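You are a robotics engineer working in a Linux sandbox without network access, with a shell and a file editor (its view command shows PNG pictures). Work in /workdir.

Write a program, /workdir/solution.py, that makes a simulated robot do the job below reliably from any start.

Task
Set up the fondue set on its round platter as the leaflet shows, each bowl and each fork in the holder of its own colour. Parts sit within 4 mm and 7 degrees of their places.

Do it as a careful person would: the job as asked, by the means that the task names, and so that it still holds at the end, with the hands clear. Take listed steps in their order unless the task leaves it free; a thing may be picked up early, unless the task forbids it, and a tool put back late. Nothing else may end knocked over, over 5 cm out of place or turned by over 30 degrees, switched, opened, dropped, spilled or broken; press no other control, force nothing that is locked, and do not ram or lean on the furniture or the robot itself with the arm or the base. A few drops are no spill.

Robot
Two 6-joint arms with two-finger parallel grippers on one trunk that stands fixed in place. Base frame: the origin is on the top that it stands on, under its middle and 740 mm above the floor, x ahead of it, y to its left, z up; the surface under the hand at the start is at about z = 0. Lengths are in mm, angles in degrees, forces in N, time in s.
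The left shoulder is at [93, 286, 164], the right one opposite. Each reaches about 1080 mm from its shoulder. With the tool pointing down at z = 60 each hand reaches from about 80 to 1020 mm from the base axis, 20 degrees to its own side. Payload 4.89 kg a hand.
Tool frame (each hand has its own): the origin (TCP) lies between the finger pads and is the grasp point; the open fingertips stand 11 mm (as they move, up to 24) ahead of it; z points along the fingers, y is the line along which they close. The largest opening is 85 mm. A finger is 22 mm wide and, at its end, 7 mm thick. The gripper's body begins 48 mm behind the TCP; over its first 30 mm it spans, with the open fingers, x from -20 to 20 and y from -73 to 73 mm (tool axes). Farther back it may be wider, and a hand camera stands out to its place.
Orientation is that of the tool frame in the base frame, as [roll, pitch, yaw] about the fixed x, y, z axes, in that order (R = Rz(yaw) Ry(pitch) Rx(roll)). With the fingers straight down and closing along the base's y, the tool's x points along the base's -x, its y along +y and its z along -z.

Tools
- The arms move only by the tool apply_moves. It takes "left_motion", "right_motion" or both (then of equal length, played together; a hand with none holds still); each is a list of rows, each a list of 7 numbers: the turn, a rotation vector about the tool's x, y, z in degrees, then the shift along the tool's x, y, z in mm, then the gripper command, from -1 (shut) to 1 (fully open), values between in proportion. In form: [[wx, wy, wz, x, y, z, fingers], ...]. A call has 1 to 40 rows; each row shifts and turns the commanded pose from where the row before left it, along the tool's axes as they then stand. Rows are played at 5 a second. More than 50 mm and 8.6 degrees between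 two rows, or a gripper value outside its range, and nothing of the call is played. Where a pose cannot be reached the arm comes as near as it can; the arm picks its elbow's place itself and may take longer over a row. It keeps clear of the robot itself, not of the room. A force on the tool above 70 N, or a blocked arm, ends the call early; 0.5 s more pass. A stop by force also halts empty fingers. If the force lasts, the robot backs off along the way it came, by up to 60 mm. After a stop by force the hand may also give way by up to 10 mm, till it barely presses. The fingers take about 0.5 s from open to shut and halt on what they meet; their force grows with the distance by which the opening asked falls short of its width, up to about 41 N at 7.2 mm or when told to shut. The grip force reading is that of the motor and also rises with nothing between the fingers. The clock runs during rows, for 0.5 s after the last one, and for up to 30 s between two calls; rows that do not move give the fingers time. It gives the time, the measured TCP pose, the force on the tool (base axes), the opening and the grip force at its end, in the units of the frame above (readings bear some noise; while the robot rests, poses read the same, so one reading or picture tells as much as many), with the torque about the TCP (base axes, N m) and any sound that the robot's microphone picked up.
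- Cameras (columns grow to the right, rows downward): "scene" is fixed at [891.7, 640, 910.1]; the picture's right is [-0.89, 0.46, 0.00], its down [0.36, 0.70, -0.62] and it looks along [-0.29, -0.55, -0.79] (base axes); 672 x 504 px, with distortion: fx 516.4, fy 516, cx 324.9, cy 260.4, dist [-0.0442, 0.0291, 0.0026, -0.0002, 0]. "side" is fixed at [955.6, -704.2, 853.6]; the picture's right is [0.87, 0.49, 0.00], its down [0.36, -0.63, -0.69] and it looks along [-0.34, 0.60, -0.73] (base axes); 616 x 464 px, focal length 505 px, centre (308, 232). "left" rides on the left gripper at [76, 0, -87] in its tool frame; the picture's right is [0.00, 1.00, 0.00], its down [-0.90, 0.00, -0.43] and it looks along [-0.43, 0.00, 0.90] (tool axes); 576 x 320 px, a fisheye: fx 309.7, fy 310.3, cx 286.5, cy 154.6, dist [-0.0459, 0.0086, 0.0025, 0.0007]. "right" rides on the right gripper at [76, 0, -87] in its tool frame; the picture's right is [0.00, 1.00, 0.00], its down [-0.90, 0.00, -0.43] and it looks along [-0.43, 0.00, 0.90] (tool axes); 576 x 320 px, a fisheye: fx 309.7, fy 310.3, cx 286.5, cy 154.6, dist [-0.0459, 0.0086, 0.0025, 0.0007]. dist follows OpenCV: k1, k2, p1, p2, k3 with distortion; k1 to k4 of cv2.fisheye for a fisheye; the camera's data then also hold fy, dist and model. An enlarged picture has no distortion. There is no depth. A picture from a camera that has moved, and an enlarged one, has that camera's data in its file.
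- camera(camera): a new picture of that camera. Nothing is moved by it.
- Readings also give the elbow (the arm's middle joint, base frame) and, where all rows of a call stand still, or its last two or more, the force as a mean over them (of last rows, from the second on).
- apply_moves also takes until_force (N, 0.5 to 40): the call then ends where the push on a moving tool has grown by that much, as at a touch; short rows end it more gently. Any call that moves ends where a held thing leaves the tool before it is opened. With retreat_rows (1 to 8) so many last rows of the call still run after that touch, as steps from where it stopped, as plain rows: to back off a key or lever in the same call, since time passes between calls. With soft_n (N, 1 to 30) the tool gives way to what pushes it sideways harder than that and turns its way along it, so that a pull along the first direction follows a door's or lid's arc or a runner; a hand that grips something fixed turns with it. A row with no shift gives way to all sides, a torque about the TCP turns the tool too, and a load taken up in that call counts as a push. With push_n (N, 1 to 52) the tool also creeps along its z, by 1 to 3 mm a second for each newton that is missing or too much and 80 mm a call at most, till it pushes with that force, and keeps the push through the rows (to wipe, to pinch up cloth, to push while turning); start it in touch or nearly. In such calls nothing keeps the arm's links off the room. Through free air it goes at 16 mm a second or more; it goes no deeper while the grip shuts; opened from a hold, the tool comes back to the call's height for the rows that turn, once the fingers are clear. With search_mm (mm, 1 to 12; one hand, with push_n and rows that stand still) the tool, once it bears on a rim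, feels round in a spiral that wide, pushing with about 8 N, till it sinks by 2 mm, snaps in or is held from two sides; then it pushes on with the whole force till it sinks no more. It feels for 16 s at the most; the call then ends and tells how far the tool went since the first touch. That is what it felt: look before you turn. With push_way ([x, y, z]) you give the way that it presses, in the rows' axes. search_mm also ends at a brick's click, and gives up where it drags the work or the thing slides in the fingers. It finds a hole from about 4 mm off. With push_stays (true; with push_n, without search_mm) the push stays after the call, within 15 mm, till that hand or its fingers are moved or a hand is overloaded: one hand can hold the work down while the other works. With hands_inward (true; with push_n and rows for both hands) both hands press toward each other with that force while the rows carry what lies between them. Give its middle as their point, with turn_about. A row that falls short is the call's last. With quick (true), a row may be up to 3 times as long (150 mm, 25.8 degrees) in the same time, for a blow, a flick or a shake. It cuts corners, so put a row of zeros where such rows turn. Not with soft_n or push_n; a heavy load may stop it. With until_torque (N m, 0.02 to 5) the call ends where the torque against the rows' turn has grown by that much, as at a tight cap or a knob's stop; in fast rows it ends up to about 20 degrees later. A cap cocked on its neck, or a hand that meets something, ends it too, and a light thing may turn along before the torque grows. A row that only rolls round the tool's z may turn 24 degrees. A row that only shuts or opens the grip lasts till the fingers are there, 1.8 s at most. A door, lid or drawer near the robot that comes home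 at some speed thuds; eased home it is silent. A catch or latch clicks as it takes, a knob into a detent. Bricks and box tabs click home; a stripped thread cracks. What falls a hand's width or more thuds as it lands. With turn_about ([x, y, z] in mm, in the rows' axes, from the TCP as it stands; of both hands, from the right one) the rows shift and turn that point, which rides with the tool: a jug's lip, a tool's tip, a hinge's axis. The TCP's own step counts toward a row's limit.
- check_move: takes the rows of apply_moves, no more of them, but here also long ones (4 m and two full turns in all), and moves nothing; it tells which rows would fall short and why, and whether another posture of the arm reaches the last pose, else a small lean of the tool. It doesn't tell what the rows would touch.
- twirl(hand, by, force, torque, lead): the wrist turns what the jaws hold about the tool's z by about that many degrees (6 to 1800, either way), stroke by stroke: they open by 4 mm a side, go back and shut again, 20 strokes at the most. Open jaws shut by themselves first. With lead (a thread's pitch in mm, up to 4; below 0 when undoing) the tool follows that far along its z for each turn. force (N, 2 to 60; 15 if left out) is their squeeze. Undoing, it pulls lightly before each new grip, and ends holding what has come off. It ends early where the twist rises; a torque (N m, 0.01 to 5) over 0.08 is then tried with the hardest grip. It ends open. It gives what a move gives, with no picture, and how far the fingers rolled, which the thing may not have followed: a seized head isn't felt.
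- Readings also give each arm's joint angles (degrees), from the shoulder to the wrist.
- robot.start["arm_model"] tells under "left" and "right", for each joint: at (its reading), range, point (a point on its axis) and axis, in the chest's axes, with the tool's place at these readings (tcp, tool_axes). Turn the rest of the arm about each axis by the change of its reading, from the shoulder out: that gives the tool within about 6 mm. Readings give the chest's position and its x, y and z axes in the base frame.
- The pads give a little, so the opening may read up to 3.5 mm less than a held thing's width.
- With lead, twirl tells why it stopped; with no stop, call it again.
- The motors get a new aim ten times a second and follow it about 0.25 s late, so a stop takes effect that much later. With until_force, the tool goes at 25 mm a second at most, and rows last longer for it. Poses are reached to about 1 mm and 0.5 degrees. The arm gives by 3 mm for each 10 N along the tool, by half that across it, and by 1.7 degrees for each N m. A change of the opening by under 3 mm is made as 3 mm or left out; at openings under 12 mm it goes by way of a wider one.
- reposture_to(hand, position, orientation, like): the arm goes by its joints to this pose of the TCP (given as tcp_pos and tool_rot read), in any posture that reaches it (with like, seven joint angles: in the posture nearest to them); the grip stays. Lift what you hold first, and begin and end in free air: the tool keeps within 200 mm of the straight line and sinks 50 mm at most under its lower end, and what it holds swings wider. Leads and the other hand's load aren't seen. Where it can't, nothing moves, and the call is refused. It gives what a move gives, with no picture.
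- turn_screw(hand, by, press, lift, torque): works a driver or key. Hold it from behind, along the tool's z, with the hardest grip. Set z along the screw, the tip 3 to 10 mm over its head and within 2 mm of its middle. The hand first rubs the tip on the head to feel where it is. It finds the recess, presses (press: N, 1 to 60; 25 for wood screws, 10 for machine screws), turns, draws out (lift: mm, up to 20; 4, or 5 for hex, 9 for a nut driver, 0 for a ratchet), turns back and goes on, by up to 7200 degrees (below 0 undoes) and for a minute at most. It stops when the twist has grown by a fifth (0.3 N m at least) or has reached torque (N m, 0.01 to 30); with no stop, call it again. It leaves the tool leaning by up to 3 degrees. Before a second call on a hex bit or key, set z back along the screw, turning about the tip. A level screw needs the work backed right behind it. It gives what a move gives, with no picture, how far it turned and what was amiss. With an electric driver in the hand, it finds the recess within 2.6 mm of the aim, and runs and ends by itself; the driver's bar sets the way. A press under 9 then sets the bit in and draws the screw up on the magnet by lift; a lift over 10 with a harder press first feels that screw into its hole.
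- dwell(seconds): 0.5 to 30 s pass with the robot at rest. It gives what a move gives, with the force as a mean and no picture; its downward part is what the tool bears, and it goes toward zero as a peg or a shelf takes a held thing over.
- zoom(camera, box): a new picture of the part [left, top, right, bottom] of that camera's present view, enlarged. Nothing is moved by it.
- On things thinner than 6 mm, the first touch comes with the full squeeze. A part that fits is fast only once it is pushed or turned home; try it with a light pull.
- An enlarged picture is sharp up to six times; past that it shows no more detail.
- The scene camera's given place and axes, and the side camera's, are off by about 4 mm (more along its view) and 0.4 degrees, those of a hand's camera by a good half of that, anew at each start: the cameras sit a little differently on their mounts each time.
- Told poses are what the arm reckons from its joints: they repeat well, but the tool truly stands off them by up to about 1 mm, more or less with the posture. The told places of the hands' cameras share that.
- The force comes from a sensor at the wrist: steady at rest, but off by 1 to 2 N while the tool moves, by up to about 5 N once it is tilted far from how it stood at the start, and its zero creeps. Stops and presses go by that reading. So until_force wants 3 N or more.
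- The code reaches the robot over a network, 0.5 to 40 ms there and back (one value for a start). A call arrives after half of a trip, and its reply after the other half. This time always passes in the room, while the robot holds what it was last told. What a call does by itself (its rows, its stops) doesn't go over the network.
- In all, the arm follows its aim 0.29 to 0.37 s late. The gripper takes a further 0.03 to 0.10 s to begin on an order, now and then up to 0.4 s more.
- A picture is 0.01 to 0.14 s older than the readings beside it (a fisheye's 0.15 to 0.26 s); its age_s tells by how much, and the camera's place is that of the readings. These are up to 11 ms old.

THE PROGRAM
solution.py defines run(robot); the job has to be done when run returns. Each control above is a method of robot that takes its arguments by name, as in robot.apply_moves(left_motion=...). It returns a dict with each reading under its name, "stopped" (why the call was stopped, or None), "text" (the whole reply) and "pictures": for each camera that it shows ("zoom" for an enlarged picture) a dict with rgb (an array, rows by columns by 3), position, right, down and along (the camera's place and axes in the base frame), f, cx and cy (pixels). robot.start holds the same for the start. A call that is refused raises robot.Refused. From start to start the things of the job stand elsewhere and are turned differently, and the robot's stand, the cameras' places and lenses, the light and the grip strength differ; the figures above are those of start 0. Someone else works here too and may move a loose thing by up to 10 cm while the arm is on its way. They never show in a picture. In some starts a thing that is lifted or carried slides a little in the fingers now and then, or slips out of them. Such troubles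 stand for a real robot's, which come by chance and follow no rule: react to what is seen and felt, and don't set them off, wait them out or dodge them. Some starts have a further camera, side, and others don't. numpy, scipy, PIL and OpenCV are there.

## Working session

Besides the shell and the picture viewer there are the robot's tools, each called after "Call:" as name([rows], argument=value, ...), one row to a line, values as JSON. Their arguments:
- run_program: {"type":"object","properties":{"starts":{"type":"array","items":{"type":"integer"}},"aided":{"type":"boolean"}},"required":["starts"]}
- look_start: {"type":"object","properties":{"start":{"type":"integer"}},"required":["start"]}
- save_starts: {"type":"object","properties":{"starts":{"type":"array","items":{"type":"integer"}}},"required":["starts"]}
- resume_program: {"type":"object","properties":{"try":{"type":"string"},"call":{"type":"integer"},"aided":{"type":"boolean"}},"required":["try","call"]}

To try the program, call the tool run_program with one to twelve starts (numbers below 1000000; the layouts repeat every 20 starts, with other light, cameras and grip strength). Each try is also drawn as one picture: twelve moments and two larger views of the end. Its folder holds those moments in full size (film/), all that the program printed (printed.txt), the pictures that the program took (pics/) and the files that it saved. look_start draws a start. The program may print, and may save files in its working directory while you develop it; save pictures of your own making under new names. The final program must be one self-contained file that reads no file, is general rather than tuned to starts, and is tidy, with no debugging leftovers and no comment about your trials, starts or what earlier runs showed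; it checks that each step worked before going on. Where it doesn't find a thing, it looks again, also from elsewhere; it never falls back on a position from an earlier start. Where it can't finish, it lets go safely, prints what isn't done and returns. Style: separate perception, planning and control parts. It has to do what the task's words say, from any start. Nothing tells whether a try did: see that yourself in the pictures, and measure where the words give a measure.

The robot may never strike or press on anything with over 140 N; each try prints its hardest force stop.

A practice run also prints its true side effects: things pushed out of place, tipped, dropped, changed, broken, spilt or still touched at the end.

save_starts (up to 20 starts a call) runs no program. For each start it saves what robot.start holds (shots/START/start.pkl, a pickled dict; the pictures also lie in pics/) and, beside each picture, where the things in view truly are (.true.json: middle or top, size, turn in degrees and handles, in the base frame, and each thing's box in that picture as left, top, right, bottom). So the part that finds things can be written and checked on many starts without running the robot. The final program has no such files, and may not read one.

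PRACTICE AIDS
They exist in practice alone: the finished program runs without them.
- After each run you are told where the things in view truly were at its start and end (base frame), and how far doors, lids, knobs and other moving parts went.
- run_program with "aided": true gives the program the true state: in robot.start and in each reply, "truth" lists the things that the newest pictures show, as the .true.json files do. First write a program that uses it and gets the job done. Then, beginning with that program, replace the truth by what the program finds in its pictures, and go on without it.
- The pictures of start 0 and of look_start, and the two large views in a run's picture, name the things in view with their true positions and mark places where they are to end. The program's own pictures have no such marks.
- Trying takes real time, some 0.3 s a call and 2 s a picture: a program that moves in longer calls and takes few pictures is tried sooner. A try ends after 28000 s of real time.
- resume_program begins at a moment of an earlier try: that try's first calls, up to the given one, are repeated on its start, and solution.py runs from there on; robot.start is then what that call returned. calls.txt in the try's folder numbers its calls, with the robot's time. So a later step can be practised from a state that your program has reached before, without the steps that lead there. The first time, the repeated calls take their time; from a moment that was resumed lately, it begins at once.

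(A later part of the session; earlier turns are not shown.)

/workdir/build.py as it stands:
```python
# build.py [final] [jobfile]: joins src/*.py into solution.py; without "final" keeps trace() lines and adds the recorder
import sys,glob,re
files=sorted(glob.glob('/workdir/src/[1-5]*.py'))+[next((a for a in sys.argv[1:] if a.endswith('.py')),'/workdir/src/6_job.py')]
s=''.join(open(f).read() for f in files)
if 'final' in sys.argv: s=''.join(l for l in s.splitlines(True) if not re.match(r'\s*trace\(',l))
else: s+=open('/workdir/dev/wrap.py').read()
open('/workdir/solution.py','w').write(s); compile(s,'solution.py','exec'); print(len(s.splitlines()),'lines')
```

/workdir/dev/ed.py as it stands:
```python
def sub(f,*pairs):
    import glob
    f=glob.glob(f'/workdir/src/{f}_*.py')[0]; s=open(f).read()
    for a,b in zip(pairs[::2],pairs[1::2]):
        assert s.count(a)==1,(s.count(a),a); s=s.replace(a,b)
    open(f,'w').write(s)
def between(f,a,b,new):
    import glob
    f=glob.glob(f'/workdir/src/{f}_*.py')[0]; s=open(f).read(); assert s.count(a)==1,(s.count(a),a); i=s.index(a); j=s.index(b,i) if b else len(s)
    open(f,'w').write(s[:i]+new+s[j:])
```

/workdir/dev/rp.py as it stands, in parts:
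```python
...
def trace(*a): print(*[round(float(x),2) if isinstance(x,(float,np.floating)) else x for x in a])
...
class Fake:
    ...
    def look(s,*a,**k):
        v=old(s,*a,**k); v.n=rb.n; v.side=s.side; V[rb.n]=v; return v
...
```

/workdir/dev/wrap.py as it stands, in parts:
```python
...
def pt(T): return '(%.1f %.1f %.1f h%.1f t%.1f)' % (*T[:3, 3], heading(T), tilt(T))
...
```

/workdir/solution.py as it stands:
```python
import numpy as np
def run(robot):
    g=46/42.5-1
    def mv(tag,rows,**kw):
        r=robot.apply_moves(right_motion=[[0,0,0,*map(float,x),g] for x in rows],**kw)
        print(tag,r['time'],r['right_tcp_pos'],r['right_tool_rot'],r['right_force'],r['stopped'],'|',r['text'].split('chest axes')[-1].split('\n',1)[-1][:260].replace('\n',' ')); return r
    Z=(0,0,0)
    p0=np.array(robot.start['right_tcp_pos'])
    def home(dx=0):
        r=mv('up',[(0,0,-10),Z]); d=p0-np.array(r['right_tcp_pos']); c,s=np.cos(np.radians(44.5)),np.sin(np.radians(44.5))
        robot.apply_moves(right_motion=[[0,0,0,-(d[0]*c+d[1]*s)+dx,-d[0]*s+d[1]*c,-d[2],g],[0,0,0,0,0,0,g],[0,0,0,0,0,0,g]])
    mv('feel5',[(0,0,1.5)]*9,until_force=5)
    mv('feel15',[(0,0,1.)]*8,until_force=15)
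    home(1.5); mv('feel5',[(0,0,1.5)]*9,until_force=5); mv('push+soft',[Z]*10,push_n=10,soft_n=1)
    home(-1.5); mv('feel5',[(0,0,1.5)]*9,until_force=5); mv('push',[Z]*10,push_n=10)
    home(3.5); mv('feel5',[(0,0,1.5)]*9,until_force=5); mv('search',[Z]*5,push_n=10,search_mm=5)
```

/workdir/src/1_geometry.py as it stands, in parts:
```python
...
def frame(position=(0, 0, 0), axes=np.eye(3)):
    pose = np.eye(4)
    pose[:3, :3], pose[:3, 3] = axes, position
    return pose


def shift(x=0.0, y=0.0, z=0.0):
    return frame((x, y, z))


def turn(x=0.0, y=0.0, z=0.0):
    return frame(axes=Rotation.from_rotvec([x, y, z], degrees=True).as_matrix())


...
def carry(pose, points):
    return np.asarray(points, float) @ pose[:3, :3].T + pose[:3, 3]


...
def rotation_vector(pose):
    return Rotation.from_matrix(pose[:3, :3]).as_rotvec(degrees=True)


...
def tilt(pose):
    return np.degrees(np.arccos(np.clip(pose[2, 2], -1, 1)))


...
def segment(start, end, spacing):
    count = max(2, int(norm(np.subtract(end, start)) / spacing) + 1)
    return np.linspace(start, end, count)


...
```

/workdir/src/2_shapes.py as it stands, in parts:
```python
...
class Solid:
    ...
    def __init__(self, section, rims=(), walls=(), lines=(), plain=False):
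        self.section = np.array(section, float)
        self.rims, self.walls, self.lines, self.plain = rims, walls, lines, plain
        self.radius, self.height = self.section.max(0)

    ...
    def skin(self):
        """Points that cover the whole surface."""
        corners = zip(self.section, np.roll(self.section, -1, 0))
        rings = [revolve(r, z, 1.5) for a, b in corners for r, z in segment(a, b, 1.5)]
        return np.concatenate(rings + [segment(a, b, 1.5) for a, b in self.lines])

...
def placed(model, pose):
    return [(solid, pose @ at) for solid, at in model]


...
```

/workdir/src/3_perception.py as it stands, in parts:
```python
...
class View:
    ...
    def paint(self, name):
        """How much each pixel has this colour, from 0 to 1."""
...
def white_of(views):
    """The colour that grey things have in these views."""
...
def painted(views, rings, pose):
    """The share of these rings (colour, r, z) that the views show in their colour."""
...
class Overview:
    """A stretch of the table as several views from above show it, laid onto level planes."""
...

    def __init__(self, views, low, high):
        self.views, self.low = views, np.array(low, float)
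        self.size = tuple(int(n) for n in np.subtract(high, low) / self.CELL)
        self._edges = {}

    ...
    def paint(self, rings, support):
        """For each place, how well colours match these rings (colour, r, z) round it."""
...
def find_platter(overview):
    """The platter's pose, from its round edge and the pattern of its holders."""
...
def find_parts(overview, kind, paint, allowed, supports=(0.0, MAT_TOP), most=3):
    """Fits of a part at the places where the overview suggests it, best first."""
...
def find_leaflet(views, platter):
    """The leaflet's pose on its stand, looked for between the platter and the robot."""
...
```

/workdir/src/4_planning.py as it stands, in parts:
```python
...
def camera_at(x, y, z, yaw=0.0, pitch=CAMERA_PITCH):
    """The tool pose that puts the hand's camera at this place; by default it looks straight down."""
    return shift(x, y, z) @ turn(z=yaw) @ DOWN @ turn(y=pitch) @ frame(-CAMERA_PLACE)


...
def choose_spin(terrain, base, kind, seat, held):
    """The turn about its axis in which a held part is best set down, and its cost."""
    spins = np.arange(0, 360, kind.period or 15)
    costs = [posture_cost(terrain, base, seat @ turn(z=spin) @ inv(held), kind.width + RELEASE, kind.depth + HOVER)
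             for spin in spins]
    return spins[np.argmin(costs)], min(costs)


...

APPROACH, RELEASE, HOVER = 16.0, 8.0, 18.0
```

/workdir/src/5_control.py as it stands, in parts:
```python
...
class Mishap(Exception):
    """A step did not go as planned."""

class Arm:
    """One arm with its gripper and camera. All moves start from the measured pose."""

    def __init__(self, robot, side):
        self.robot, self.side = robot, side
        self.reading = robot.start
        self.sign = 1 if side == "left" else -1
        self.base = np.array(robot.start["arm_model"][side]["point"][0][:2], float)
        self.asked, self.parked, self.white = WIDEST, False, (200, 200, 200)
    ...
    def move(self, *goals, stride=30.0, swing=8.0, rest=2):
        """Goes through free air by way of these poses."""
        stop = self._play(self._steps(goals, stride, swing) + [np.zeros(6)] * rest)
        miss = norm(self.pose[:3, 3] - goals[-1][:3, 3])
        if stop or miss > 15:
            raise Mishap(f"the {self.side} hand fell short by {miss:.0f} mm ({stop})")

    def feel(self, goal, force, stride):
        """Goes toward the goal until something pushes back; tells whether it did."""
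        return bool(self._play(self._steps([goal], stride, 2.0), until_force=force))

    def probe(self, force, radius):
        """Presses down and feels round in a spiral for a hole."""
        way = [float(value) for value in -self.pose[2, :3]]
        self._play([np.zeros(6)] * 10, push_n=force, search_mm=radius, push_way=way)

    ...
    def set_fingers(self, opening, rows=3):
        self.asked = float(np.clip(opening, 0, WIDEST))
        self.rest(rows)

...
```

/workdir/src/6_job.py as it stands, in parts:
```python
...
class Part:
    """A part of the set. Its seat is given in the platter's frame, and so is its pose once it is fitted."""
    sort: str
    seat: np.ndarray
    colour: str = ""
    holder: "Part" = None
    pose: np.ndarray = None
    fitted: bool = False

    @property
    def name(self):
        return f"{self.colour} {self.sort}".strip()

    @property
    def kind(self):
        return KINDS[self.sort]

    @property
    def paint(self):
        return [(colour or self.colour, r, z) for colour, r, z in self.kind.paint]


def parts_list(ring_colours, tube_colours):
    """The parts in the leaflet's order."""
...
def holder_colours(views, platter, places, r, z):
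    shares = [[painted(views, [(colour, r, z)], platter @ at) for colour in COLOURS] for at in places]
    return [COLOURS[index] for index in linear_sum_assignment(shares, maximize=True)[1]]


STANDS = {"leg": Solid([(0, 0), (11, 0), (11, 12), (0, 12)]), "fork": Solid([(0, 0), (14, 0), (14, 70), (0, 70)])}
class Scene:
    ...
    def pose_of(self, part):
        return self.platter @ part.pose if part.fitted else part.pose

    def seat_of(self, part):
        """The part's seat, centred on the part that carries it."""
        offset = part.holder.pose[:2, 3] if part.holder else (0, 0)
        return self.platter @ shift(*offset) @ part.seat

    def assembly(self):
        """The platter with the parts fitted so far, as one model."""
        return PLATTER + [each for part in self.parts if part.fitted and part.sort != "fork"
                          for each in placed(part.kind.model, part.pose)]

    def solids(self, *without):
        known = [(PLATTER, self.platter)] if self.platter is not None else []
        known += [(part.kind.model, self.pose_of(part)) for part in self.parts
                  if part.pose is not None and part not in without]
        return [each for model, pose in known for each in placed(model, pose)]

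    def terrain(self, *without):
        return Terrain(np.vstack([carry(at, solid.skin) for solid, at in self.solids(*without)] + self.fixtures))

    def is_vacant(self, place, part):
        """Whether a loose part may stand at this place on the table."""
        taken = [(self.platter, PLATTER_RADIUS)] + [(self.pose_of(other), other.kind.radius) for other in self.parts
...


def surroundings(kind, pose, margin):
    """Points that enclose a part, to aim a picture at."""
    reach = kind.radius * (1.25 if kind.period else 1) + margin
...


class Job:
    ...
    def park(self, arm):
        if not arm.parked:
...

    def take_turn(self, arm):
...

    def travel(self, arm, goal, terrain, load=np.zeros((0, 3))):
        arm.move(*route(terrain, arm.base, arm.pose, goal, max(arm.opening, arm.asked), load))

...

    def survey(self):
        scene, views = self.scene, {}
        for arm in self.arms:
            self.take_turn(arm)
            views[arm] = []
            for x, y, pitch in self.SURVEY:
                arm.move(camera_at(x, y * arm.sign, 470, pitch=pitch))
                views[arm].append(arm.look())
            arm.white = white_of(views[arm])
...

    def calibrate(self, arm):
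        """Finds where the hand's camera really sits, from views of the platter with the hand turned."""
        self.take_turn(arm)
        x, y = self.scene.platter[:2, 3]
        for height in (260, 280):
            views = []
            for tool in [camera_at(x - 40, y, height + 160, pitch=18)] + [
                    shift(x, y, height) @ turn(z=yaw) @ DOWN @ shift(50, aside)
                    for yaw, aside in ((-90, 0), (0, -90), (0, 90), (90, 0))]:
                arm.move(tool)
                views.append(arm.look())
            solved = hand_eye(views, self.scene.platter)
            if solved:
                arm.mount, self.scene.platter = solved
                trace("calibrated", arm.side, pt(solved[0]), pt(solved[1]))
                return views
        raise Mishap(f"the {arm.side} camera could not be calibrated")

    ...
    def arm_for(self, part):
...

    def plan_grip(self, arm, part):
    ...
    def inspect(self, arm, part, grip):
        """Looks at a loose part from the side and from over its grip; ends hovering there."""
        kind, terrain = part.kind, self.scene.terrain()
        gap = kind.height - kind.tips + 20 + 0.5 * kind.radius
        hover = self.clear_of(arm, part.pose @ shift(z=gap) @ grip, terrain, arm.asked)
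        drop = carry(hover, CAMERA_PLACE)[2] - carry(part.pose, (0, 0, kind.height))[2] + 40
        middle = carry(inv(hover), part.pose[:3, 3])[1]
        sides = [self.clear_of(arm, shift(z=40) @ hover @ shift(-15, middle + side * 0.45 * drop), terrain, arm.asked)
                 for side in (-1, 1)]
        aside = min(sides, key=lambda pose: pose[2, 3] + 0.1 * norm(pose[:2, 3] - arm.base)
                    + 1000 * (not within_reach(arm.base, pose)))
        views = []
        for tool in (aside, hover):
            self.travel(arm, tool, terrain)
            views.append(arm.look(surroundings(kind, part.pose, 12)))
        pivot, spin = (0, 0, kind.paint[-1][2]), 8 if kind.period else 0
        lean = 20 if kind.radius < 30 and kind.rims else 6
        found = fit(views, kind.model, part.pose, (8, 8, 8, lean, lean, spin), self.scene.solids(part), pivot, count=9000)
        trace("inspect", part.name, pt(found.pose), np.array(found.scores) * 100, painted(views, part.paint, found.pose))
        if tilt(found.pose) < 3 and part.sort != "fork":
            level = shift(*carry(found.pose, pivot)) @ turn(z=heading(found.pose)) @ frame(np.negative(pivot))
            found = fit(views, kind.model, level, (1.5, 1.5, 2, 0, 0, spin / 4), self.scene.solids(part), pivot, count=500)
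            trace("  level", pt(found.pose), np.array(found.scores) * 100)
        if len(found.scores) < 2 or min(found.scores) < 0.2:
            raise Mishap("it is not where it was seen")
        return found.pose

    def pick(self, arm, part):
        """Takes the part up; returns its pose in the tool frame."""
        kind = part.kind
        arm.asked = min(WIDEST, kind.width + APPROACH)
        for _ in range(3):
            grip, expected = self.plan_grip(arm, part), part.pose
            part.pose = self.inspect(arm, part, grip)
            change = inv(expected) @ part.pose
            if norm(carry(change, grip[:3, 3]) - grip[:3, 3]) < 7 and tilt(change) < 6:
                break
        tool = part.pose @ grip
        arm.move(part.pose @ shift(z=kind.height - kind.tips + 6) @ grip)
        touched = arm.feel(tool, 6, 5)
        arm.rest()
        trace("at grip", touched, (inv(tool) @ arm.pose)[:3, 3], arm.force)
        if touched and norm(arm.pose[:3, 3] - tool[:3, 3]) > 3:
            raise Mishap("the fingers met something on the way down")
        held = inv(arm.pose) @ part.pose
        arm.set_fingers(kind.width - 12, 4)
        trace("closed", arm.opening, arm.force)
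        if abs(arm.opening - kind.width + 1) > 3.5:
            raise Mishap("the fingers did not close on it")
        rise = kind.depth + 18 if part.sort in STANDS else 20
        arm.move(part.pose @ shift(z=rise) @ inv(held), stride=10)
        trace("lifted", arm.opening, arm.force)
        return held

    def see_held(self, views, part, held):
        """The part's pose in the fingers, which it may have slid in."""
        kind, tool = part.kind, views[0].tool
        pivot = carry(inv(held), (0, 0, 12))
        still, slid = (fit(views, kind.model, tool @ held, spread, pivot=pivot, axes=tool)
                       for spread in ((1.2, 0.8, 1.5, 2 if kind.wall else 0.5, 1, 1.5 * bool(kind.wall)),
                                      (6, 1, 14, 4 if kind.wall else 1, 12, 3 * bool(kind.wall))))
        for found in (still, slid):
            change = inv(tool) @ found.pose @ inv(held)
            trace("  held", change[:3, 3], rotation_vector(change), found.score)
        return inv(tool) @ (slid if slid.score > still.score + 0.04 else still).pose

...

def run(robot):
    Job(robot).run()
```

```bash
cd /workdir && python3 - <<'E'
exec(open('dev/ed.py').read())
between(6,'    def survey(self):','    def calibrate(self, arm):','''    def sweep(self, arm):
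        """Views from above of the arm's half of the table."""
        self.take_turn(arm)
        arm.move(shift(z=max(0, 330 - arm.pose[2, 3])) @ arm.pose, rest=0)
        views = []
        for x, y, pitch in self.SURVEY:
            arm.move(camera_at(x, y * arm.sign, 470, pitch=pitch))
            views.append(arm.look())
        return views

    def spot(self, overview, part):
        """Looks for a loose part in the overview and notes where it is."""
        scene = self.scene
        fits = find_parts(overview, part.kind, part.paint, lambda place: scene.is_vacant(place, part))
        for found in fits:
            trace("  spot", part.name, pt(found.pose), found.score, found.paint)
            pass
        part.pose = next((found.pose for found in fits if found.score > 0.2 and found.paint > 0.4), None)
        return part.pose is not None

    def survey(self):
        scene, views = self.scene, {}
        for arm in self.arms:
            views[arm] = self.sweep(arm)
            arm.white = white_of(views[arm])
        everything = [view for arm in self.arms for view in views[arm]]
        scene.platter = find_platter(Overview(everything))
        if scene.platter is None:
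            raise Mishap("the platter was not found")
        for arm in self.arms:
            close = self.calibrate(arm)
            for view in views[arm]:
                view.mount, view.white = arm.mount, arm.white
        scene.parts = parts_list(holder_colours(close, scene.platter, RING_PLACES, 27.2, 6),
                                 holder_colours(close, scene.platter, TUBE_PLACES, 8.7, 60))
        leaflet = find_leaflet(everything, scene.platter)
        if leaflet:
            a, b, c, d = carry(leaflet.pose, LEAFLET_CORNERS)
            scene.fixtures += [segment(start, end, 1.5) for start, end in zip(segment(a, d, 3), segment(b, c, 3))]
        overview = Overview(everything)
        for part in sorted(scene.parts, key=lambda part: (part.sort == "cup", -part.kind.radius)):
            if self.spot(overview, part) and part.sort in STANDS:
                stand = STANDS[part.sort]
                scene.fixtures.append(stand.skin + [*carry(part.pose, (0, 0, stand.height / 2))[:2], MAT_TOP])

    def find(self, part, first):
        """Looks for a part that is not where it was, with one arm and then with the other too."""
        views = []
        for arm in sorted(self.arms, key=lambda arm: arm is not first):
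            views += self.sweep(arm)
            if self.spot(Overview(views), part):
                return
        raise Mishap("it was not found")

''')
between(6,'    def pick(self, arm, part):','    def see_held(','''    def pick(self, arm, part):
        """Takes the part up and notes its pose in the tool frame."""
        kind = part.kind
        arm.asked = min(WIDEST, kind.width + APPROACH)
        for _ in range(3):
            grip, expected = self.plan_grip(arm, part), part.pose
            part.pose = self.inspect(arm, part, grip)
            change = inv(expected) @ part.pose
            if norm(carry(change, grip[:3, 3]) - grip[:3, 3]) < 7 and tilt(change) < 6:
                break
        tool = part.pose @ grip
        arm.move(part.pose @ shift(z=kind.height - kind.tips + 6) @ grip)
        touched = arm.feel(tool, 6, 5)
        trace("at grip", touched, (inv(tool) @ arm.pose)[:3, 3], arm.force)
        if touched and norm(arm.pose[:3, 3] - tool[:3, 3]) > 3:
            raise Lost("the fingers met something on the way down")
        view = arm.look(surroundings(kind, part.pose, 8))
        found = fit([view], kind.model, part.pose, (3, 3, 2, 1, 1, 2 * bool(kind.period)), self.scene.solids(part),
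                    (0, 0, kind.tips), count=1000)
        trace("  confirm", pt(inv(part.pose) @ found.pose), found.score, painted([view], part.paint, found.pose))
        if found.score < 0.22:
            raise Lost("it is no longer between the fingers")
        held = inv(arm.pose) @ part.pose
        arm.set_fingers(kind.width - 12, 4)
        trace("closed", arm.opening, arm.force)
        part.held = shift(y=-(held @ grip)[1, 3]) @ held
        self.check_hold(arm, part)
        rise = kind.depth + 18 if part.sort in STANDS else 20
        arm.move(part.pose @ shift(z=rise) @ inv(held), stride=10)
        trace("lifted", arm.opening, arm.force)
        self.check_hold(arm, part)

    def check_hold(self, arm, part):
        if abs(arm.opening - part.kind.width + 1) > 3.5:
            part.held = None
            raise Lost("the fingers do not hold it")

''')
between(6,'    def see_held(','def run(robot):','''    def see_held(self, views, part, others=()):
        """Updates the part's pose in the fingers, which it may have slid in."""
        kind, tool, held = part.kind, views[0].tool, part.held
        pivot = carry(inv(held), (0, 0, 12))
        still, slid = (fit(views, kind.model, tool @ held, spread, others, pivot, tool)
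                       for spread in ((1.5, 1.5, 1.5, 2 if kind.wall else 0.5, 1, 1.5 * bool(kind.wall)),
                                      (6, 1.5, 14, 4 if kind.wall else 1, 12, 3 * bool(kind.wall))))
        for found in (still, slid):
            change = inv(tool) @ found.pose @ inv(held)
            trace("  held", change[:3, 3], rotation_vector(change), found.score)
        part.held = inv(tool) @ (slid if slid.score > still.score + 0.04 else still).pose

    def see_platter(self, views, others=()):
        found = fit(views, self.scene.assembly(), self.scene.platter, (6, 6, 3, 0, 0, 3), others)
        trace("  platter", pt(found.pose), np.array(found.scores) * 100)
        if found.score < 0.2:
            raise Mishap("the platter is not where it was seen")
        self.scene.platter = found.pose

    def seat(self, arm, part):
        """Carries the part to its holder and lowers it until it is home."""
        scene, kind = self.scene, part.kind
        spin, cost = choose_spin(scene.terrain(part, part.holder), arm.base, kind, scene.seat_of(part), part.held)

        def tool(height):
            return shift(z=kind.fall + height) @ scene.seat_of(part) @ turn(z=spin) @ inv(part.held)

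        def gap():
            self.check_hold(arm, part)
            trace("    gap", pt(inv(scene.seat_of(part)) @ arm.pose @ part.held), arm.force)
            return (inv(scene.seat_of(part)) @ arm.pose @ part.held)[2, 3] - kind.fall

        def close_look():
            return arm.look(np.vstack([surroundings(kind, pose, 10)
                                       for pose in (arm.pose @ part.held, scene.seat_of(part))]))

        trace("seat", pt(tool(0) @ DOWN), cost)
        self.travel(arm, tool(kind.depth + HOVER), scene.terrain(part), part)
        for _ in range(4):
            trace("hover", arm.opening, arm.force)
            self.check_hold(arm, part)
            views = [close_look(), arm.look()]
            self.see_held(views, part)
            self.see_platter(views, placed(kind.model, views[0].tool @ part.held))
            arm.move(tool(kind.depth + 4), stride=10)
            trace("above", (inv(tool(kind.depth + 4)) @ arm.pose)[:3, 3], arm.force)
            touched = arm.feel(tool(0 if kind.fall else -4), 5, 1.5 if kind.depth < 20 else 4)
            trace("touch", touched)
            if gap() > SEATED:
                self.see_held([close_look()], part, scene.solids(part))
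                if SEATED < gap() < kind.depth + 3:
                    arm.probe(10, 4)
                    trace("probed", arm.reading["text"][:200].replace("\\n", " "))
            if gap() <= SEATED:
                part.pose, part.fitted = inv(scene.platter) @ scene.seat_of(part) @ turn(z=spin), True
                return self.let_go(arm, part)
            arm.move(shift(z=kind.depth + 4) @ arm.pose, tool(kind.depth + HOVER), stride=10)
        raise Mishap("it does not go into its holder")

    def let_go(self, arm, part):
        kind, part.held = part.kind, None
        arm.set_fingers(max(arm.opening, kind.width) + RELEASE)
        arm.move(shift(z=kind.height - kind.tips + 25 + 0.5 * kind.radius) @ arm.pose, stride=15)

    def put_back(self, arm, part):
        """Sets a held part down where it was taken from."""
        rise = part.kind.depth + HOVER
        self.travel(arm, shift(z=rise) @ part.pose @ inv(part.held), self.scene.terrain(part), part)
        arm.feel(shift(z=-6) @ part.pose @ inv(part.held), 5, 3)
        self.let_go(arm, part)

    def verify(self, arm, part):
        scene, kind = self.scene, part.kind
        arm.set_fingers(WIDEST)
        views = [arm.look(), arm.look(surroundings(kind, scene.pose_of(part), 14))]
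        part.fitted = False
        local, part.pose = part.pose, None
        self.see_platter(views, placed(kind.model, scene.platter @ local))
        pivot, spin = (0, 0, 0 if part.sort == "fork" else kind.paint[-1][2]), 5 if kind.period else 0
        lean = 8 if part.sort == "fork" else 0
        seated, free = (fit(views[1:], kind.model, scene.platter @ local, spread, scene.solids(), pivot)
                        for spread in ((2.5, 2.5, 1, lean, lean, spin), (6, 6, 9, 12, 12, spin)))
        for found in (seated, free):
            trace("  verify", pt(inv(scene.platter @ local) @ found.pose), found.score, painted(views[1:], part.paint, found.pose))
        part.pose, part.fitted = inv(scene.platter) @ seated.pose, True

    def install(self, part):
        """Tries until the part is seen in its place; tells whether it is."""
        arm = self.arms[0]
        for _ in range(5):
            try:
                if part.pose is None:
                    self.find(part, arm)
                arm = self.arm_for(part)
                self.take_turn(arm)
                self.pick(arm, part)
                self.seat(arm, part)
                self.verify(arm, part)
                return True
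            except Mishap as mishap:
                print(f"{part.name}: {mishap}")
                trace("MISHAP", part.name, mishap)
                if part.held is not None:
                    self.put_back(arm, part)
                else:
                    self.let_go(arm, part)
                if isinstance(mishap, Lost):
                    part.pose = None
        return False

    def run(self):
        self.survey()
        parts = self.scene.parts
        parts[-5:] = sorted(parts[-5:], key=lambda part: self.scene.seat_of(part)[1, 3])
        for part in parts:
            if not self.install(part):
                break
        for arm in self.arms:
            self.park(arm)


''')
sub(6,'''    def travel(self, arm, goal, terrain, load=np.zeros((0, 3))):
''','''    def travel(self, arm, goal, terrain, part=None):
        load = np.zeros((0, 3))
        if part:
            load = carry(part.held, np.vstack([carry(at, solid.skin[::7]) for solid, at in part.kind.model]))
''','    fitted: bool = False\n','    fitted: bool = False\n    held: np.ndarray = None\n',
'raise Mishap("it is not where it was seen")','raise Lost("it is not where it was seen")')
sub(5,'''class Arm:''','''class Lost(Mishap):
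    """A part is not where it should be."""


class Arm:''')
sub(4,'APPROACH, RELEASE, HOVER = 16.0, 8.0, 18.0','APPROACH, RELEASE, HOVER, SEATED = 16.0, 8.0, 18.0, 2.0')
sub(3,'def __init__(self, views, low, high):','def __init__(self, views, low=(230, -620), high=(820, 620)):')
E
python3 build.py; cat > dev/t.sh <<'E'
#!/bin/bash
# t.sh run [from-call]
cat /workdir/runs/$1*/trace.txt | sed 's/^\[\([0-9]*\) t[0-9]*\]/\1/' | awk -v a=${2:-0} -v b=${3:-99999} '($1+0>=a && $1+0<=b) || $1+0==0' | cut -c1-${W:-140}
E
chmod +x dev/t.sh
```

```text
1414 lines
```

Call:
run_program(starts=[0,3], aided=true)

```text
start 0: the program ran to its end; ended at 793 s after 443 calls; force stops 0; side effects: none; picture: runs/013_start0/film.png
truly, at the start (base frame, mm): fondue platter middle [537.0, 6.0, 41.0], turned 89.0 degrees; burner cup middle [423.0, -208.0, 29.0], turned 90.0 degrees; fuel gel tin middle [510.0, -205.0, 23.0], turned 90.0 degrees; burner crown middle [677.0, -428.0, 20.0], turned 150.0 degrees; trivet leg middle [680.0, 292.0, 59.0], turned 90.0 degrees; trivet leg middle [680.0, 338.0, 59.0], turned 90.0 degrees; trivet leg middle [680.0, 384.0, 59.0], turned 90.0 degrees; trivet ring middle [633.0, -255.0, 17.0], turned 90.0 degrees; fondue pan middle [475.0, -365.0, 48.0], turned 135.0 degrees; splash guard middle [465.0, 355.0, 25.0], turned 90.0 degrees; sauce bowl middle [507.0, 214.0, 30.0], turned 90.0 degrees; fondue fork middle [629.0, 442.0, 119.0], turned 90.0 degrees; sauce bowl middle [614.0, 351.0, 30.0], turned -41.0 degrees; fondue fork middle [553.0, 442.0, 119.0], turned 90.0 degrees; sauce bowl middle [680.0, 214.0, 30.0], turned 90.0 degrees; fondue fork middle [705.0, 442.0, 119.0], turned 90.0 degrees
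truly, at the end (base frame, mm): fondue platter middle [536.0, 5.0, 41.0], turned 89.0 degrees; burner cup middle [536.0, 5.0, 39.0], turned 89.0 degrees; fuel gel tin middle [536.0, 4.0, 37.0], turned 107.0 degrees; burner crown middle [536.0, 5.0, 58.0], turned -172.0 degrees; trivet leg middle [468.0, 7.0, 69.0], turned 104.0 degrees; trivet leg middle [569.0, -54.0, 69.0], turned 4.0 degrees; trivet leg middle [572.0, 64.0, 69.0], turned -76.0 degrees; trivet ring middle [534.0, 5.0, 109.0], turned 88.0 degrees; fondue pan middle [475.0, -365.0, 48.0], turned 135.0 degrees; splash guard middle [465.0, 355.0, 25.0], turned 90.0 degrees; sauce bowl middle [418.0, 9.0, 40.0], turned 84.0 degrees; fondue fork middle [629.0, 442.0, 119.0], turned 90.0 degrees; sauce bowl middle [497.0, -106.0, 40.0], turned -111.0 degrees; fondue fork middle [553.0, 442.0, 119.0], turned 90.0 degrees; sauce bowl middle [630.0, -66.0, 40.0], turned 99.0 degrees; fondue fork middle [705.0, 442.0, 119.0], turned 90.0 degrees
trivet: it is no longer between the fingers
yellow bowl: the left hand fell short by 403 mm (stopped in row 7 (left hand): the held thing left the tool; the commanded pose is now the measured one)
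yellow bowl: it is not where it was seen
pan: the fingers met something on the way down
pan: the fingers met something on the way down
pan: the fingers met something on the way down
pan: the fingers met something on the way down
pan: the fingers met something on the way down
calls 443 sim 793.0 cpu 106

start 3: the program ran to its end; ended at 204 s after 109 calls; force stops 0; side effects: fo crown on the floor; fondue set leaflet is still touched; picture: runs/013_start3/film.png
truly, at the start (base frame, mm): fondue platter middle [529.0, 0.0, 41.0], turned 91.0 degrees; burner cup middle [429.0, -210.0, 29.0], turned 91.0 degrees; fuel gel tin middle [516.0, -206.0, 23.0], turned 91.0 degrees; burner crown middle [732.0, -412.0, 17.0], turned -89.0 degrees; trivet leg middle [680.0, 292.0, 59.0], turned 90.0 degrees; trivet leg middle [680.0, 338.0, 59.0], turned 90.0 degrees; trivet leg middle [680.0, 384.0, 59.0], turned 90.0 degrees; trivet ring middle [640.0, -253.0, 17.0], turned 91.0 degrees; fondue pan middle [484.0, -366.0, 48.0], turned 136.0 degrees; splash guard middle [465.0, 355.0, 25.0], turned 90.0 degrees; sauce bowl middle [507.0, 214.0, 30.0], turned 90.0 degrees; fondue fork middle [629.0, 442.0, 119.0], turned 90.0 degrees; sauce bowl middle [621.0, 370.0, 30.0], turned -165.0 degrees; fondue fork middle [553.0, 442.0, 119.0], turned 90.0 degrees; sauce bowl middle [680.0, 214.0, 30.0], turned 90.0 degrees; fondue fork middle [705.0, 442.0, 119.0], turned 90.0 degrees
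truly, at the end (base frame, mm): fondue platter middle [531.0, 2.0, 41.0], turned 90.0 degrees; burner cup middle [531.0, 1.0, 39.0], turned 92.0 degrees; fuel gel tin middle [531.0, 2.0, 37.0], turned 117.0 degrees; burner crown middle [932.0, -440.0, -732.0], turned -178.0 degrees; trivet leg middle [680.0, 292.0, 59.0], turned 90.0 degrees; trivet leg middle [680.0, 338.0, 59.0], turned 90.0 degrees; trivet leg middle [680.0, 384.0, 59.0], turned 90.0 degrees; trivet ring middle [648.0, -250.0, 17.0], turned 93.0 degrees; fondue pan middle [496.0, -369.0, 48.0], turned 138.0 degrees; splash guard middle [465.0, 355.0, 25.0], turned 90.0 degrees; sauce bowl middle [507.0, 214.0, 30.0], turned 90.0 degrees; fondue fork middle [629.0, 442.0, 119.0], turned 90.0 degrees; sauce bowl middle [621.0, 370.0, 30.0], turned -165.0 degrees; fondue fork middle [553.0, 442.0, 119.0], turned 90.0 degrees; sauce bowl middle [680.0, 214.0, 30.0], turned 90.0 degrees; fondue fork middle [705.0, 442.0, 119.0], turned 90.0 degrees
crown: the right hand fell short by 30 mm (stopped in row 8 (right hand): the arm was blocked (upper arm on something outside); the commanded pose is now the measured one)
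crown: the right hand fell short by 53 mm (stopped in row 5 (right hand): the arm was blocked (upper arm on something outside); the commanded pose is now the measured one)
crown: the right hand fell short by 98 mm (stopped in row 6 (right hand): the arm was blocked (upper arm on something outside); the commanded pose is now the measured one)
Traceback (most recent call last):
  File "solution.py", line 1358, in install
    self.pick(arm, part)
    ~~~~~~~~~^^^^^^^^^^^
  File "solution.py", line 1232, in pick
    part.pose = self.inspect(arm, part, grip)
                ~~~~~~~~~~~~^^^^^^^^^^^^^^^^^
  File "solution.py", line 1212, in inspect
    self.travel(arm, tool, terrain)
    ~~~~~~~~~~~^^^^^^^^^^^^^^^^^^^^
  File "solution.py", line 1106, in travel
    arm.move(*route(terrain, arm.base, arm.pose, goal, max(arm.opening, arm.asked), load))
    ~~~~~~~~^^^^^^^^^^^^^^^^^^^^^^^^^^^^^^^^^^^^^^^^^^^^^^^^^^^^^^^^^^^^^^^^^^^^^^^^^^^^^^
  File "solution.py", line 957, in move
    raise Mishap(f"the {self.side} hand fell short by {miss:.0f} mm ({stop})")
<run_path>.Mishap: the right hand fell short by 98 mm (stopped in row 6 (right hand): the arm was blocked (upper arm on something outside); the commanded pose is now the measured one)

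During handling of the above exception, another exception occurred:

Traceback (most recent call last):
  File "solution.py", line 1412, in run
    try: _run(_REC[0])
         ~~~~^^^^^^^^^
  File "solution.py", line 1385, in run
    Job(robot).run()
    ~~~~~~~~~~~~~~^^
  File "solution.py", line 1378, in run
    if not self.install(part):
           ~~~~~~~~~~~~^^^^^^
  File "solution.py", line 1368, in install
    self.let_go(arm, part)
    ~~~~~~~~~~~^^^^^^^^^^^
  File "solution.py", line 1325, in let_go
    arm.move(shift(z=kind.height - kind.tips + 25 + 0.5 * kind.radius) @ arm.pose, stride=15)
    ~~~~~~~~^^^^^^^^^^^^^^^^^^^^^^^^^^^^^^^^^^^^^^^^^^^^^^^^^^^^^^^^^^^^^^^^^^^^^^^^^^^^^^^^^
  File "solution.py", line 957, in move
    raise Mishap(f"the {self.side} hand fell short by {miss:.0f} mm ({stop})")
<run_path>.Mishap: the right hand fell short by 19 mm (stopped in row 4 (right hand): the arm was blocked (upper arm on something outside); the commanded pose is now the measured one)
calls 109 sim 204.3 cpu 56
```

```bash
cd /workdir; dev/t.sh 013_start0 170; echo; dev/t.sh 013_start3 0 200 | grep -v spot | head -70
```

```text
174   platter (536.5 5.9 0.1 h-1.4 t0.0) [42.5 45.3]
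174   verify (-0.3 -0.5 -0.1 h-0.0 t0.0) 0.67 0.99
174   verify (-0.2 -0.4 0.0 h0.0 t0.2) 0.67 0.99
176 grip trivet (636.7 -321.0 38.1 h0.2 t0.0) 0.11
180 inspect trivet (636.0 -255.0 10.8 h-0.3 t0.4) [43.  41.2] 0.99
180   level (636.0 -255.1 11.1 h-0.3 t0.0) [42.4 39.5]
182 at grip False [-0.3 -0.5  0.4] [-1.   0.   0.7]
183   confirm (-1.0 0.9 0.2 h-0.1 t0.1) -0.01 0.19
183 MISHAP trivet it is no longer between the fingers
198   spot trivet (630.2 -325.3 11.4 h0.5 t0.0) 0.45 0.98
198   spot trivet (613.1 -326.5 14.6 h12.7 t0.0) 0.11 0.41
198   spot trivet (646.6 -322.8 10.0 h2.2 t0.0) 0.1 0.41
198 grip trivet (630.8 -391.8 37.4 h0.5 t0.0) 0.1
202 inspect trivet (629.7 -325.1 10.7 h-0.1 t0.6) [44.7 42.8] 0.99
202   level (629.8 -325.0 11.1 h0.7 t0.0) [42.3 40.9]
204 at grip False [-0.  -0.5 -0.6] [-0.6 -0.4  0.6]
205   confirm (-0.8 -0.5 -0.5 h-0.7 t0.4) 0.45 0.97
206 closed 14.4 [-1.2 -0.1  0.6]
207 lifted 14.4 [-0.5  0.2 -3.1]
207 seat (534.9 -60.6 130.8 h-1.4 t0.1) 0.1
208 hover 14.4 [-0.7 -0.3 -2.2]
210   held [-0.1 -0.7  0.2] [-0.4 -0.   1.5] 0.36
210   held [ 0.  -0.7  0.3] [-0.4 -0.   1.6] 0.36
210   platter (536.6 5.8 -0.1 h-1.2 t0.0) [42.3 41.8]
211 above [-0.1 -0.4 -0.1] [-0.4 -0.5 -1.7]
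212 touch True
212     gap (0.3 0.0 0.0 h-0.1 t0.5) [-0.8 -0.1 -0.7]
212     gap (0.3 0.0 0.0 h-0.1 t0.5) [-0.8 -0.1 -0.7]
217   platter (536.9 5.8 -0.2 h-1.2 t0.0) [42.4 41.9]
217   verify (0.1 -0.1 -0.3 h-0.7 t0.0) 0.32 0.98
217   verify (0.1 -0.1 -0.5 h-0.9 t0.2) 0.32 0.98
219 grip red bowl (507.5 214.9 48.9 h-30.0 t0.0) 42.54
223 inspect red bowl (508.0 214.5 12.5 h-0.0 t1.2) [60.4 59.5] 0.96
223   level (507.4 214.8 12.7 h-0.0 t0.0) [57.9 54.7]
225 at grip False [ 0.2 -0.4  0.3] [-0.2 -0.3  0.1]
226   confirm (-0.3 0.5 0.1 h-0.0 t0.2) 0.57 0.96
227 closed 55.5 [0.1 0.  1.3]
228 lifted 55.5 [-0.4  0.2 -1.1]
228 seat (418.8 8.3 57.6 h-31.2 t0.2) 42.94
229 hover 55.1 [-0.2  0.1 -0.3]
231   held [0.4 0.8 0.3] [ 0.  -0.4 -0. ] 0.47
231   held [0.3 0.8 0.5] [-0.1 -0.8 -0. ] 0.49
231   platter (536.6 5.6 -0.9 h-2.1 t0.0) [34.2 32.9]
232 above [0.3 0.  0.4] [0. 0. 0.]
233 touch True
233     gap (0.1 0.3 1.6 h-179.9 t0.2) [-0.4  0.4  0.6]
233     gap (0.1 0.3 1.6 h-179.9 t0.2) [-0.4  0.4  0.6]
238   platter (536.7 6.2 -0.0 h-1.4 t0.0) [37.1 41.3]
238   verify (-0.6 1.0 1.0 h-0.0 t0.0) 0.58 0.96
238   verify (-1.1 1.3 2.1 h-0.0 t0.2) 0.62 0.96
238 grip yellow bowl (617.9 350.1 47.0 h-30.0 t20.0) 19.34
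242 inspect yellow bowl (615.1 351.9 12.8 h-0.0 t1.6) [68.2 60.7] 0.85
242   level (614.2 352.0 13.1 h-0.0 t0.0) [63.5 58.3]
244 at grip False [-0.3  0.1 -0.1] [-0.7 -0.7 -0.4]
245   confirm (-0.2 0.2 0.1 h0.0 t0.0) 0.62 0.45
246 closed 55.5 [-0.6 -1.1  0.2]
247 lifted 55.5 [-0.6 -0.9 -1.3]
247 seat (496.0 -109.3 57.4 h-109.7 t19.9) 11.14
248 MISHAP yellow bowl the left hand fell short by 403 mm (stopped in row 7 (left hand): the held thing left the tool; the commanded pose is
252 grip yellow bowl (617.8 349.9 48.5 h-30.0 t20.0) 19.34
256 inspect yellow bowl (609.3 346.4 14.1 h-0.0 t3.3) [-2.3 10.3] 0.0
256 MISHAP yellow bowl it is not where it was seen
271   spot yellow bowl (606.8 316.3 11.8 h0.0 t0.0) 0.51 0.97
271   spot yellow bowl (605.0 325.4 1.5 h0.0 t0.0) 0.26 0.18
271   spot yellow bowl (232.6 369.4 3.1 h-0.0 t0.0) 0.03 0.22
271 grip yellow bowl (606.8 316.3 48.0 h-15.0 t0.0) 42.88
275 inspect yellow bowl (607.3 316.0 12.7 h0.0 t1.1) [65.3 65.7] 0.95
275   level (606.6 315.9 12.9 h0.0 t0.0) [61.6 62.9]
277 at grip False [-0.9 -0.1 -0.5] [-0.5  0.2 -0.1]
278   confirm (-0.1 0.5 -0.1 h-0.0 t0.1) 0.64 0.63
279 closed 55.1 [-0.6  0.4  2. ]
280 lifted 55.1 [ 0.   0.3 -0.8]
280 seat (497.6 -105.9 58.7 h-79.4 t0.3) 42.78
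281 hover 54.4 [-0.2  0.2  0. ]
283   held [2.3 0.8 0.8] [-0.  -0.4  0. ] 0.49
283   held [2.2 0.7 0.9] [-0.1 -0.7  0. ] 0.5
283   platter (536.8 6.5 -0.5 h-1.5 t0.0) [33.7 28.8]
284 above [ 0.6  0.3 -0. ] [-0.6  0.3 -0.1]
285 touch True
285     gap (0.0 0.0 1.4 h45.2 t0.2) [-0.4  0.4  1. ]
285     gap (0.0 0.0 1.4 h45.2 t0.2) [-0.4  0.4  1. ]
290   platter (536.6 6.4 -0.8 h-1.4 t0.0) [28.6 52.3]
290   verify (-0.3 -0.1 0.7 h-0.0 t0.0) 0.51 0.74
290   verify (-1.3 0.2 3.1 h-0.0 t0.5) 0.62 0.73
290 grip green bowl (680.4 215.1 49.1 h-15.0 t0.0) 42.9
294 inspect green bowl (680.6 214.6 12.8 h-0.0 t1.1) [60.7 63.6] 0.98
294   level (680.1 215.1 13.0 h-0.0 t0.0) [56.4 60.9]
296 at grip False [-0.3  0.4 -0.3] [-0.4  0.6  0.2]
297   confirm (-0.1 -0.0 -0.3 h-0.0 t0.2) 0.61 0.95
298 closed 54.0 [0.  0.  2.4]
299 lifted 54.0 [-0.3 -0.4 -0.8]
299 seat (630.6 -65.3 57.6 h-7.6 t0.4) 42.57
300 hover 54.0 [-0.4  0.   0. ]
302   held [0.1 0.7 0.6] [-0.2 -0.   0. ] 0.44
302   held [0.1 0.6 0.6] [-0.9 -0.1 -0. ] 0.48
302   platter (536.5 6.4 0.4 h-1.4 t0.0) [37.1 31. ]
303 above [-0.  -0.1  0.1] [-0.4 -0.3 -0.1]
304 touch True
304     gap (0.3 0.0 0.8 h45.0 t0.2) [0.  0.2 1.2]
304     gap (0.3 0.0 0.8 h45.0 t0.2) [0.  0.2 1.2]
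309   platter (536.6 6.5 0.2 h-1.4 t0.0) [37.2 51.6]
309   verify (-0.3 0.7 1.0 h0.0 t0.0) 0.59 0.96
309   verify (-0.2 0.6 1.5 h-0.0 t0.6) 0.6 0.96
309 grip blue bowl (420.4 214.9 48.9 h-30.0 t0.0) 42.67
313 inspect blue bowl (420.7 214.5 12.7 h-0.0 t1.1) [61.1 62. ] 0.98
313   level (420.1 214.6 12.9 h-0.0 t0.0) [58.8 58. ]
315 at grip False [-0.8  0.4  0.1] [-0.6 -0.3  0.5]
316   confirm (0.1 0.4 -0.0 h-0.0 t0.2) 0.6 0.96
317 closed 55.5 [-0.4  0.1  2.1]
318 lifted 55.5 [-0.1 -0.1 -0.8]
318 seat (634.6 73.5 58.3 h4.5 t0.1) 43.01
319 hover 55.5 [-0.3  0.3 -0.2]
321   held [0.1 0.8 0.4] [-0.2 -0.4 -0. ] 0.5
321   held [-0.1  0.7  0.7] [-0.5 -0.9 -0. ] 0.53
321   platter (536.5 6.4 0.3 h-1.4 t0.0) [29.1 34.1]
322 above [0.3 0.2 0.1] [-0.5  0.3 -0.3]
323 touch True
323     gap (0.5 0.3 0.9 h0.1 t0.3) [-0.7 -0.5  1.2]
323     gap (0.5 0.3 0.9 h0.1 t0.3) [-0.7 -0.5  1.2]
328   platter (536.4 6.2 0.2 h-1.4 t0.0) [38.5 44.5]
328   verify (-1.5 -0.1 0.8 h0.0 t0.0) 0.66 0.96
328   verify (-1.8 0.0 1.5 h-0.0 t0.1) 0.67 0.96
328 grip purple bowl (593.4 215.0 49.1 h-45.0 t0.0) 42.83
332 inspect purple bowl (594.0 214.8 12.4 h-0.0 t1.2) [56.8 54.7] 0.98
332   level (593.3 214.9 12.6 h-0.0 t0.0) [52.8 51.4]
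334 at grip False [-0.8  0.  -0.1] [-0.5  0.   0.2]
335   confirm (-0.0 0.3 0.2 h-0.0 t0.2) 0.58 0.96
336 closed 55.1 [-0.6  0.5  1.6]
337 lifted 55.1 [-0.6  0.  -1.5]
337 seat (503.3 118.8 58.6 h-43.6 t0.1) 42.57
338 hover 55.5 [ 0.  -0.4 -0.2]
340   held [0.3 1.1 1.4] [ 0.3 -0.1  0. ] 0.39
340   held [-0.1  1.1  1.9] [ 0.9 -0.7  0. ] 0.44
340   platter (536.7 6.2 0.1 h-1.3 t0.0) [33.  36.3]
341 above [-0.1  0.3 -0.2] [-0.5 -0.1  0.1]
342 touch True
342     gap (0.2 -0.1 0.6 h-104.8 t0.2) [-0.5 -0.3  0.8]
342     gap (0.2 -0.1 0.6 h-104.8 t0.2) [-0.5 -0.3  0.8]
347   platter (536.7 6.2 0.2 h-1.3 t0.0) [38.5 45.9]
347   verify (-0.5 0.8 0.9 h-0.0 t0.0) 0.57 0.96
347   verify (-0.8 1.1 1.9 h0.0 t0.1) 0.61 0.96
349 grip pan (425.6 -313.8 74.0 h44.8 t0.0) 0.06
353 inspect pan (477.0 -365.2 12.0 h-1.8 t0.3) [56.  49.5] 0.96
353   level (476.6 -365.2 12.2 h-1.8 t0.0) [54.8 48.8]
355 at grip True [ -0.5  -0.6 -21.8] [-0.9 -0.1  2.3]
355 MISHAP pan the fingers met something on the way down
370   spot pan (476.3 -365.2 11.4 h-0.7 t0.0) 0.5 0.92
370   spot pan (808.1 -354.5 7.6 h5.9 t0.0) 0.09 0.7
370   spot pan (804.9 -211.6 17.0 h-1.8 t0.0) 0.07 0.63
370 grip pan (426.0 -313.6 73.9 h44.3 t0.0) 0.06
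374 inspect pan (477.1 -365.3 11.8 h-1.5 t0.3) [56.3 51. ] 0.97
374   level (476.6 -365.4 12.0 h-1.7 t0.0) [55.1 49. ]
376 at grip True [ -0.3   0.1 -22.2] [-0.5  0.4  1.4]
376 MISHAP pan the fingers met something on the way down
391   spot pan (476.0 -365.5 11.1 h0.4 t0.0) 0.46 0.93
391   spot pan (805.7 -210.7 14.8 h0.2 t0.0) 0.08 0.69
391   spot pan (804.9 -346.5 12.3 h7.6 t0.0) 0.07 0.66
391 grip pan (424.6 -314.9 73.6 h45.4 t0.0) 0.06
395 inspect pan (476.8 -365.5 11.9 h3.3 t0.3) [54.4 49.1] 0.96
395   level (476.3 -365.5 12.2 h3.5 t0.0) [54.2 48. ]
397 at grip True [ -0.1   0.1 -21.7] [-0.7 -0.1  2.4]
397 MISHAP pan the fingers met something on the way down
412   spot pan (476.0 -365.2 11.4 h-4.4 t0.0) 0.49 0.93
412   spot pan (804.9 -330.4 11.4 h30.6 t0.0) 0.07 0.66
412   spot pan (806.8 -350.5 12.3 h9.8 t0.0) 0.05 0.64
412 grip pan (429.0 -310.4 73.9 h40.6 t0.0) 0.04
416 inspect pan (476.8 -365.4 11.8 h-2.3 t0.3) [54.4 47.1] 0.97
416   level (476.5 -365.4 12.0 h-1.9 t0.0) [53.9 46.8]
418 at grip True [  0.   -0.2 -22.1] [-1.6 -0.1  2.3]
418 MISHAP pan the fingers met something on the way down
433   spot pan (476.1 -365.3 11.5 h-4.1 t0.0) 0.46 0.88
433   spot pan (808.4 -355.8 8.5 h6.9 t0.0) 0.08 0.68
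433   spot pan (804.4 -333.2 7.9 h35.0 t0.0) 0.07 0.63
433 grip pan (428.9 -310.8 74.0 h40.9 t0.0) 0.04
437 inspect pan (476.7 -365.5 11.9 h-5.1 t0.3) [56.7 51.7] 0.94
437   level (476.3 -365.5 12.1 h-5.2 t0.0) [55.5 50.5]
439 at grip True [ -0.1   0.3 -21.8] [-1.6  0.1  2.3]
439 MISHAP pan the fingers met something on the way down

42 calibrated left (73.8 0.5 -86.7 h90.1 t25.4) (528.0 0.4 0.0 h0.6 t0.0)
54 calibrated right (77.2 0.6 -90.7 h90.0 t25.8) (529.9 0.3 0.0 h0.6 t0.0)
54 grip cup (430.4 -210.6 44.0 h60.0 t0.0) 13.37
58 inspect cup (429.9 -210.2 12.9 h-0.0 t0.0) [44.7 49.3] 0.94
58   level (429.9 -210.2 13.0 h-0.0 t0.0) [44.8 49.2]
60 at grip False [-0.1 -0.1  0.1] [-0.1  0.2  0. ]
61   confirm (-0.2 0.1 -1.2 h0.0 t0.1) 0.51 0.64
62 closed 55.9 [-0.3 -0.1  0.2]
63 lifted 55.9 [ 0.4  0.3 -1. ]
63 seat (529.9 0.4 52.9 h60.9 t0.0) 13.35
64 hover 55.9 [-0.1  0.6 -0.6]
66   held [-0.2  0.5  1. ] [ 0.  -0.2  0. ] 0.5
66   held [-0.3  0.5  1.3] [ 0.  -0.2  0. ] 0.5
66   platter (529.6 0.2 0.2 h0.6 t0.0) [42.5 42.9]
67 above [-0.2  0.1  0.4] [ 0.   0.1 -0.4]
68 touch True
68     gap (0.2 0.1 -0.1 h-0.1 t0.3) [0.  0.3 0.5]
68     gap (0.2 0.1 -0.1 h-0.1 t0.3) [0.  0.3 0.5]
73   platter (529.7 0.5 -0.3 h0.6 t0.0) [41.4 51.5]
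73   verify (1.2 -0.7 0.1 h0.0 t0.0) 0.57 0.9
73   verify (1.2 -1.0 0.3 h0.0 t0.4) 0.57 0.9
73 grip tin (516.8 -203.7 40.6 h105.0 t6.7) 3.15
77 inspect tin (517.2 -206.0 11.8 h0.0 t0.8) [77.7 68.2] 0.99
77   level (517.2 -205.8 11.7 h0.0 t0.0) [76.2 66.8]
77 grip tin (517.2 -205.8 42.5 h30.0 t0.0) 2.64
81 inspect tin (516.9 -205.6 12.0 h0.0 t0.6) [75.9 67.3] 0.99
81   level (517.1 -205.5 11.9 h0.0 t0.0) [74.7 66.4]
83 at grip False [-0.3  0.   0.1] [-0.1  0.   0.3]
84   confirm (-0.0 0.3 -0.2 h-0.0 t0.1) 0.86 0.86
85 closed 45.2 [-0.1  0.4  0.7]
86 lifted 45.2 [-0.3  0.1 -0.9]
86 seat (531.1 -0.0 78.5 h45.5 t0.3) 2.64
87 hover 45.2 [-0.1  0.3 -0.2]
89   held [-0.3  0.6  0.8] [ 0.  -0.1  0. ] 0.65
89   held [-0.5  0.6  1.2] [ 0.1 -0.5  0. ] 0.65
89   platter (529.7 0.5 -0.3 h0.6 t0.0) [50.  41.9]
90 above [ 0.5 -0.4 -0.1] [-0.1  0.4 -0.2]
91 touch False
91     gap (0.7 0.2 22.1 h14.9 t0.1) [ 0.3  0.1 -0.2]
91     gap (0.7 0.2 22.1 h14.9 t0.1) [ 0.3  0.1 -0.2]
96   platter (529.6 0.6 -0.6 h0.6 t0.0) [37.6 41.3]
96   verify (-0.7 1.2 -0.0 h0.0 t0.0) 0.79 0.98
96   verify (-0.2 1.2 -1.0 h-0.0 t1.4) 0.83 0.98
96 grip crown (737.1 -411.5 32.2 h0.3 t16.0) 2.93
100 inspect crown (729.1 -411.7 10.6 h0.4 t27.2) [63.6 63.8] 0.99
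100 grip crown (741.0 -411.7 33.7 h0.4 t27.2) 2.25
101 MISHAP crown the right hand fell short by 30 mm (stopped in row 8 (right hand): the arm was blocked (upper arm on something outside); th
103 grip crown (741.0 -411.7 33.7 h0.4 t27.2) 2.25
104 MISHAP crown the right hand fell short by 53 mm (stopped in row 5 (right hand): the arm was blocked (upper arm on something outside); th
106 grip crown (741.0 -411.7 33.7 h0.4 t27.2) 2.25
107 MISHAP crown the right hand fell short by 98 mm (stopped in row 6 (right hand): the arm was blocked (upper arm on something outside); th
Traceback (most recent call last):
  File "solution.py", line 1358, in install
    self.pick(arm, part)
    ~~~~~~~~~^^^^^^^^^^^
  File "solution.py", line 1232, in pick
    part.pose = self.inspect(arm, part, grip)
                ~~~~~~~~~~~~^^^^^^^^^^^^^^^^^
  File "solution.py", line 1212, in inspect
    self.travel(arm, tool, terrain)
    ~~~~~~~~~~~^^^^^^^^^^^^^^^^^^^^
  File "solution.py", line 1106, in travel
    arm.move(*route(terrain, arm.base, arm.pose, goal, max(arm.opening, arm.asked), load))
    ~~~~~~~~^^^^^^^^^^^^^^^^^^^^^^^^^^^^^^^^^^^^^^^^^^^^^^^^^^^^^^^^^^^^^^^^^^^^^^^^^^^^^^
  File "solution.py", line 957, in move
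    raise Mishap(f"the {self.side} hand fell short by {miss:.0f} mm ({stop})")
<run_path>.Mishap: the right hand fell short by 98 mm (stopped in row 6 (right hand): the arm was blocked (upper arm on something outside); 

During handling of the above exception, another exception occurred:
```

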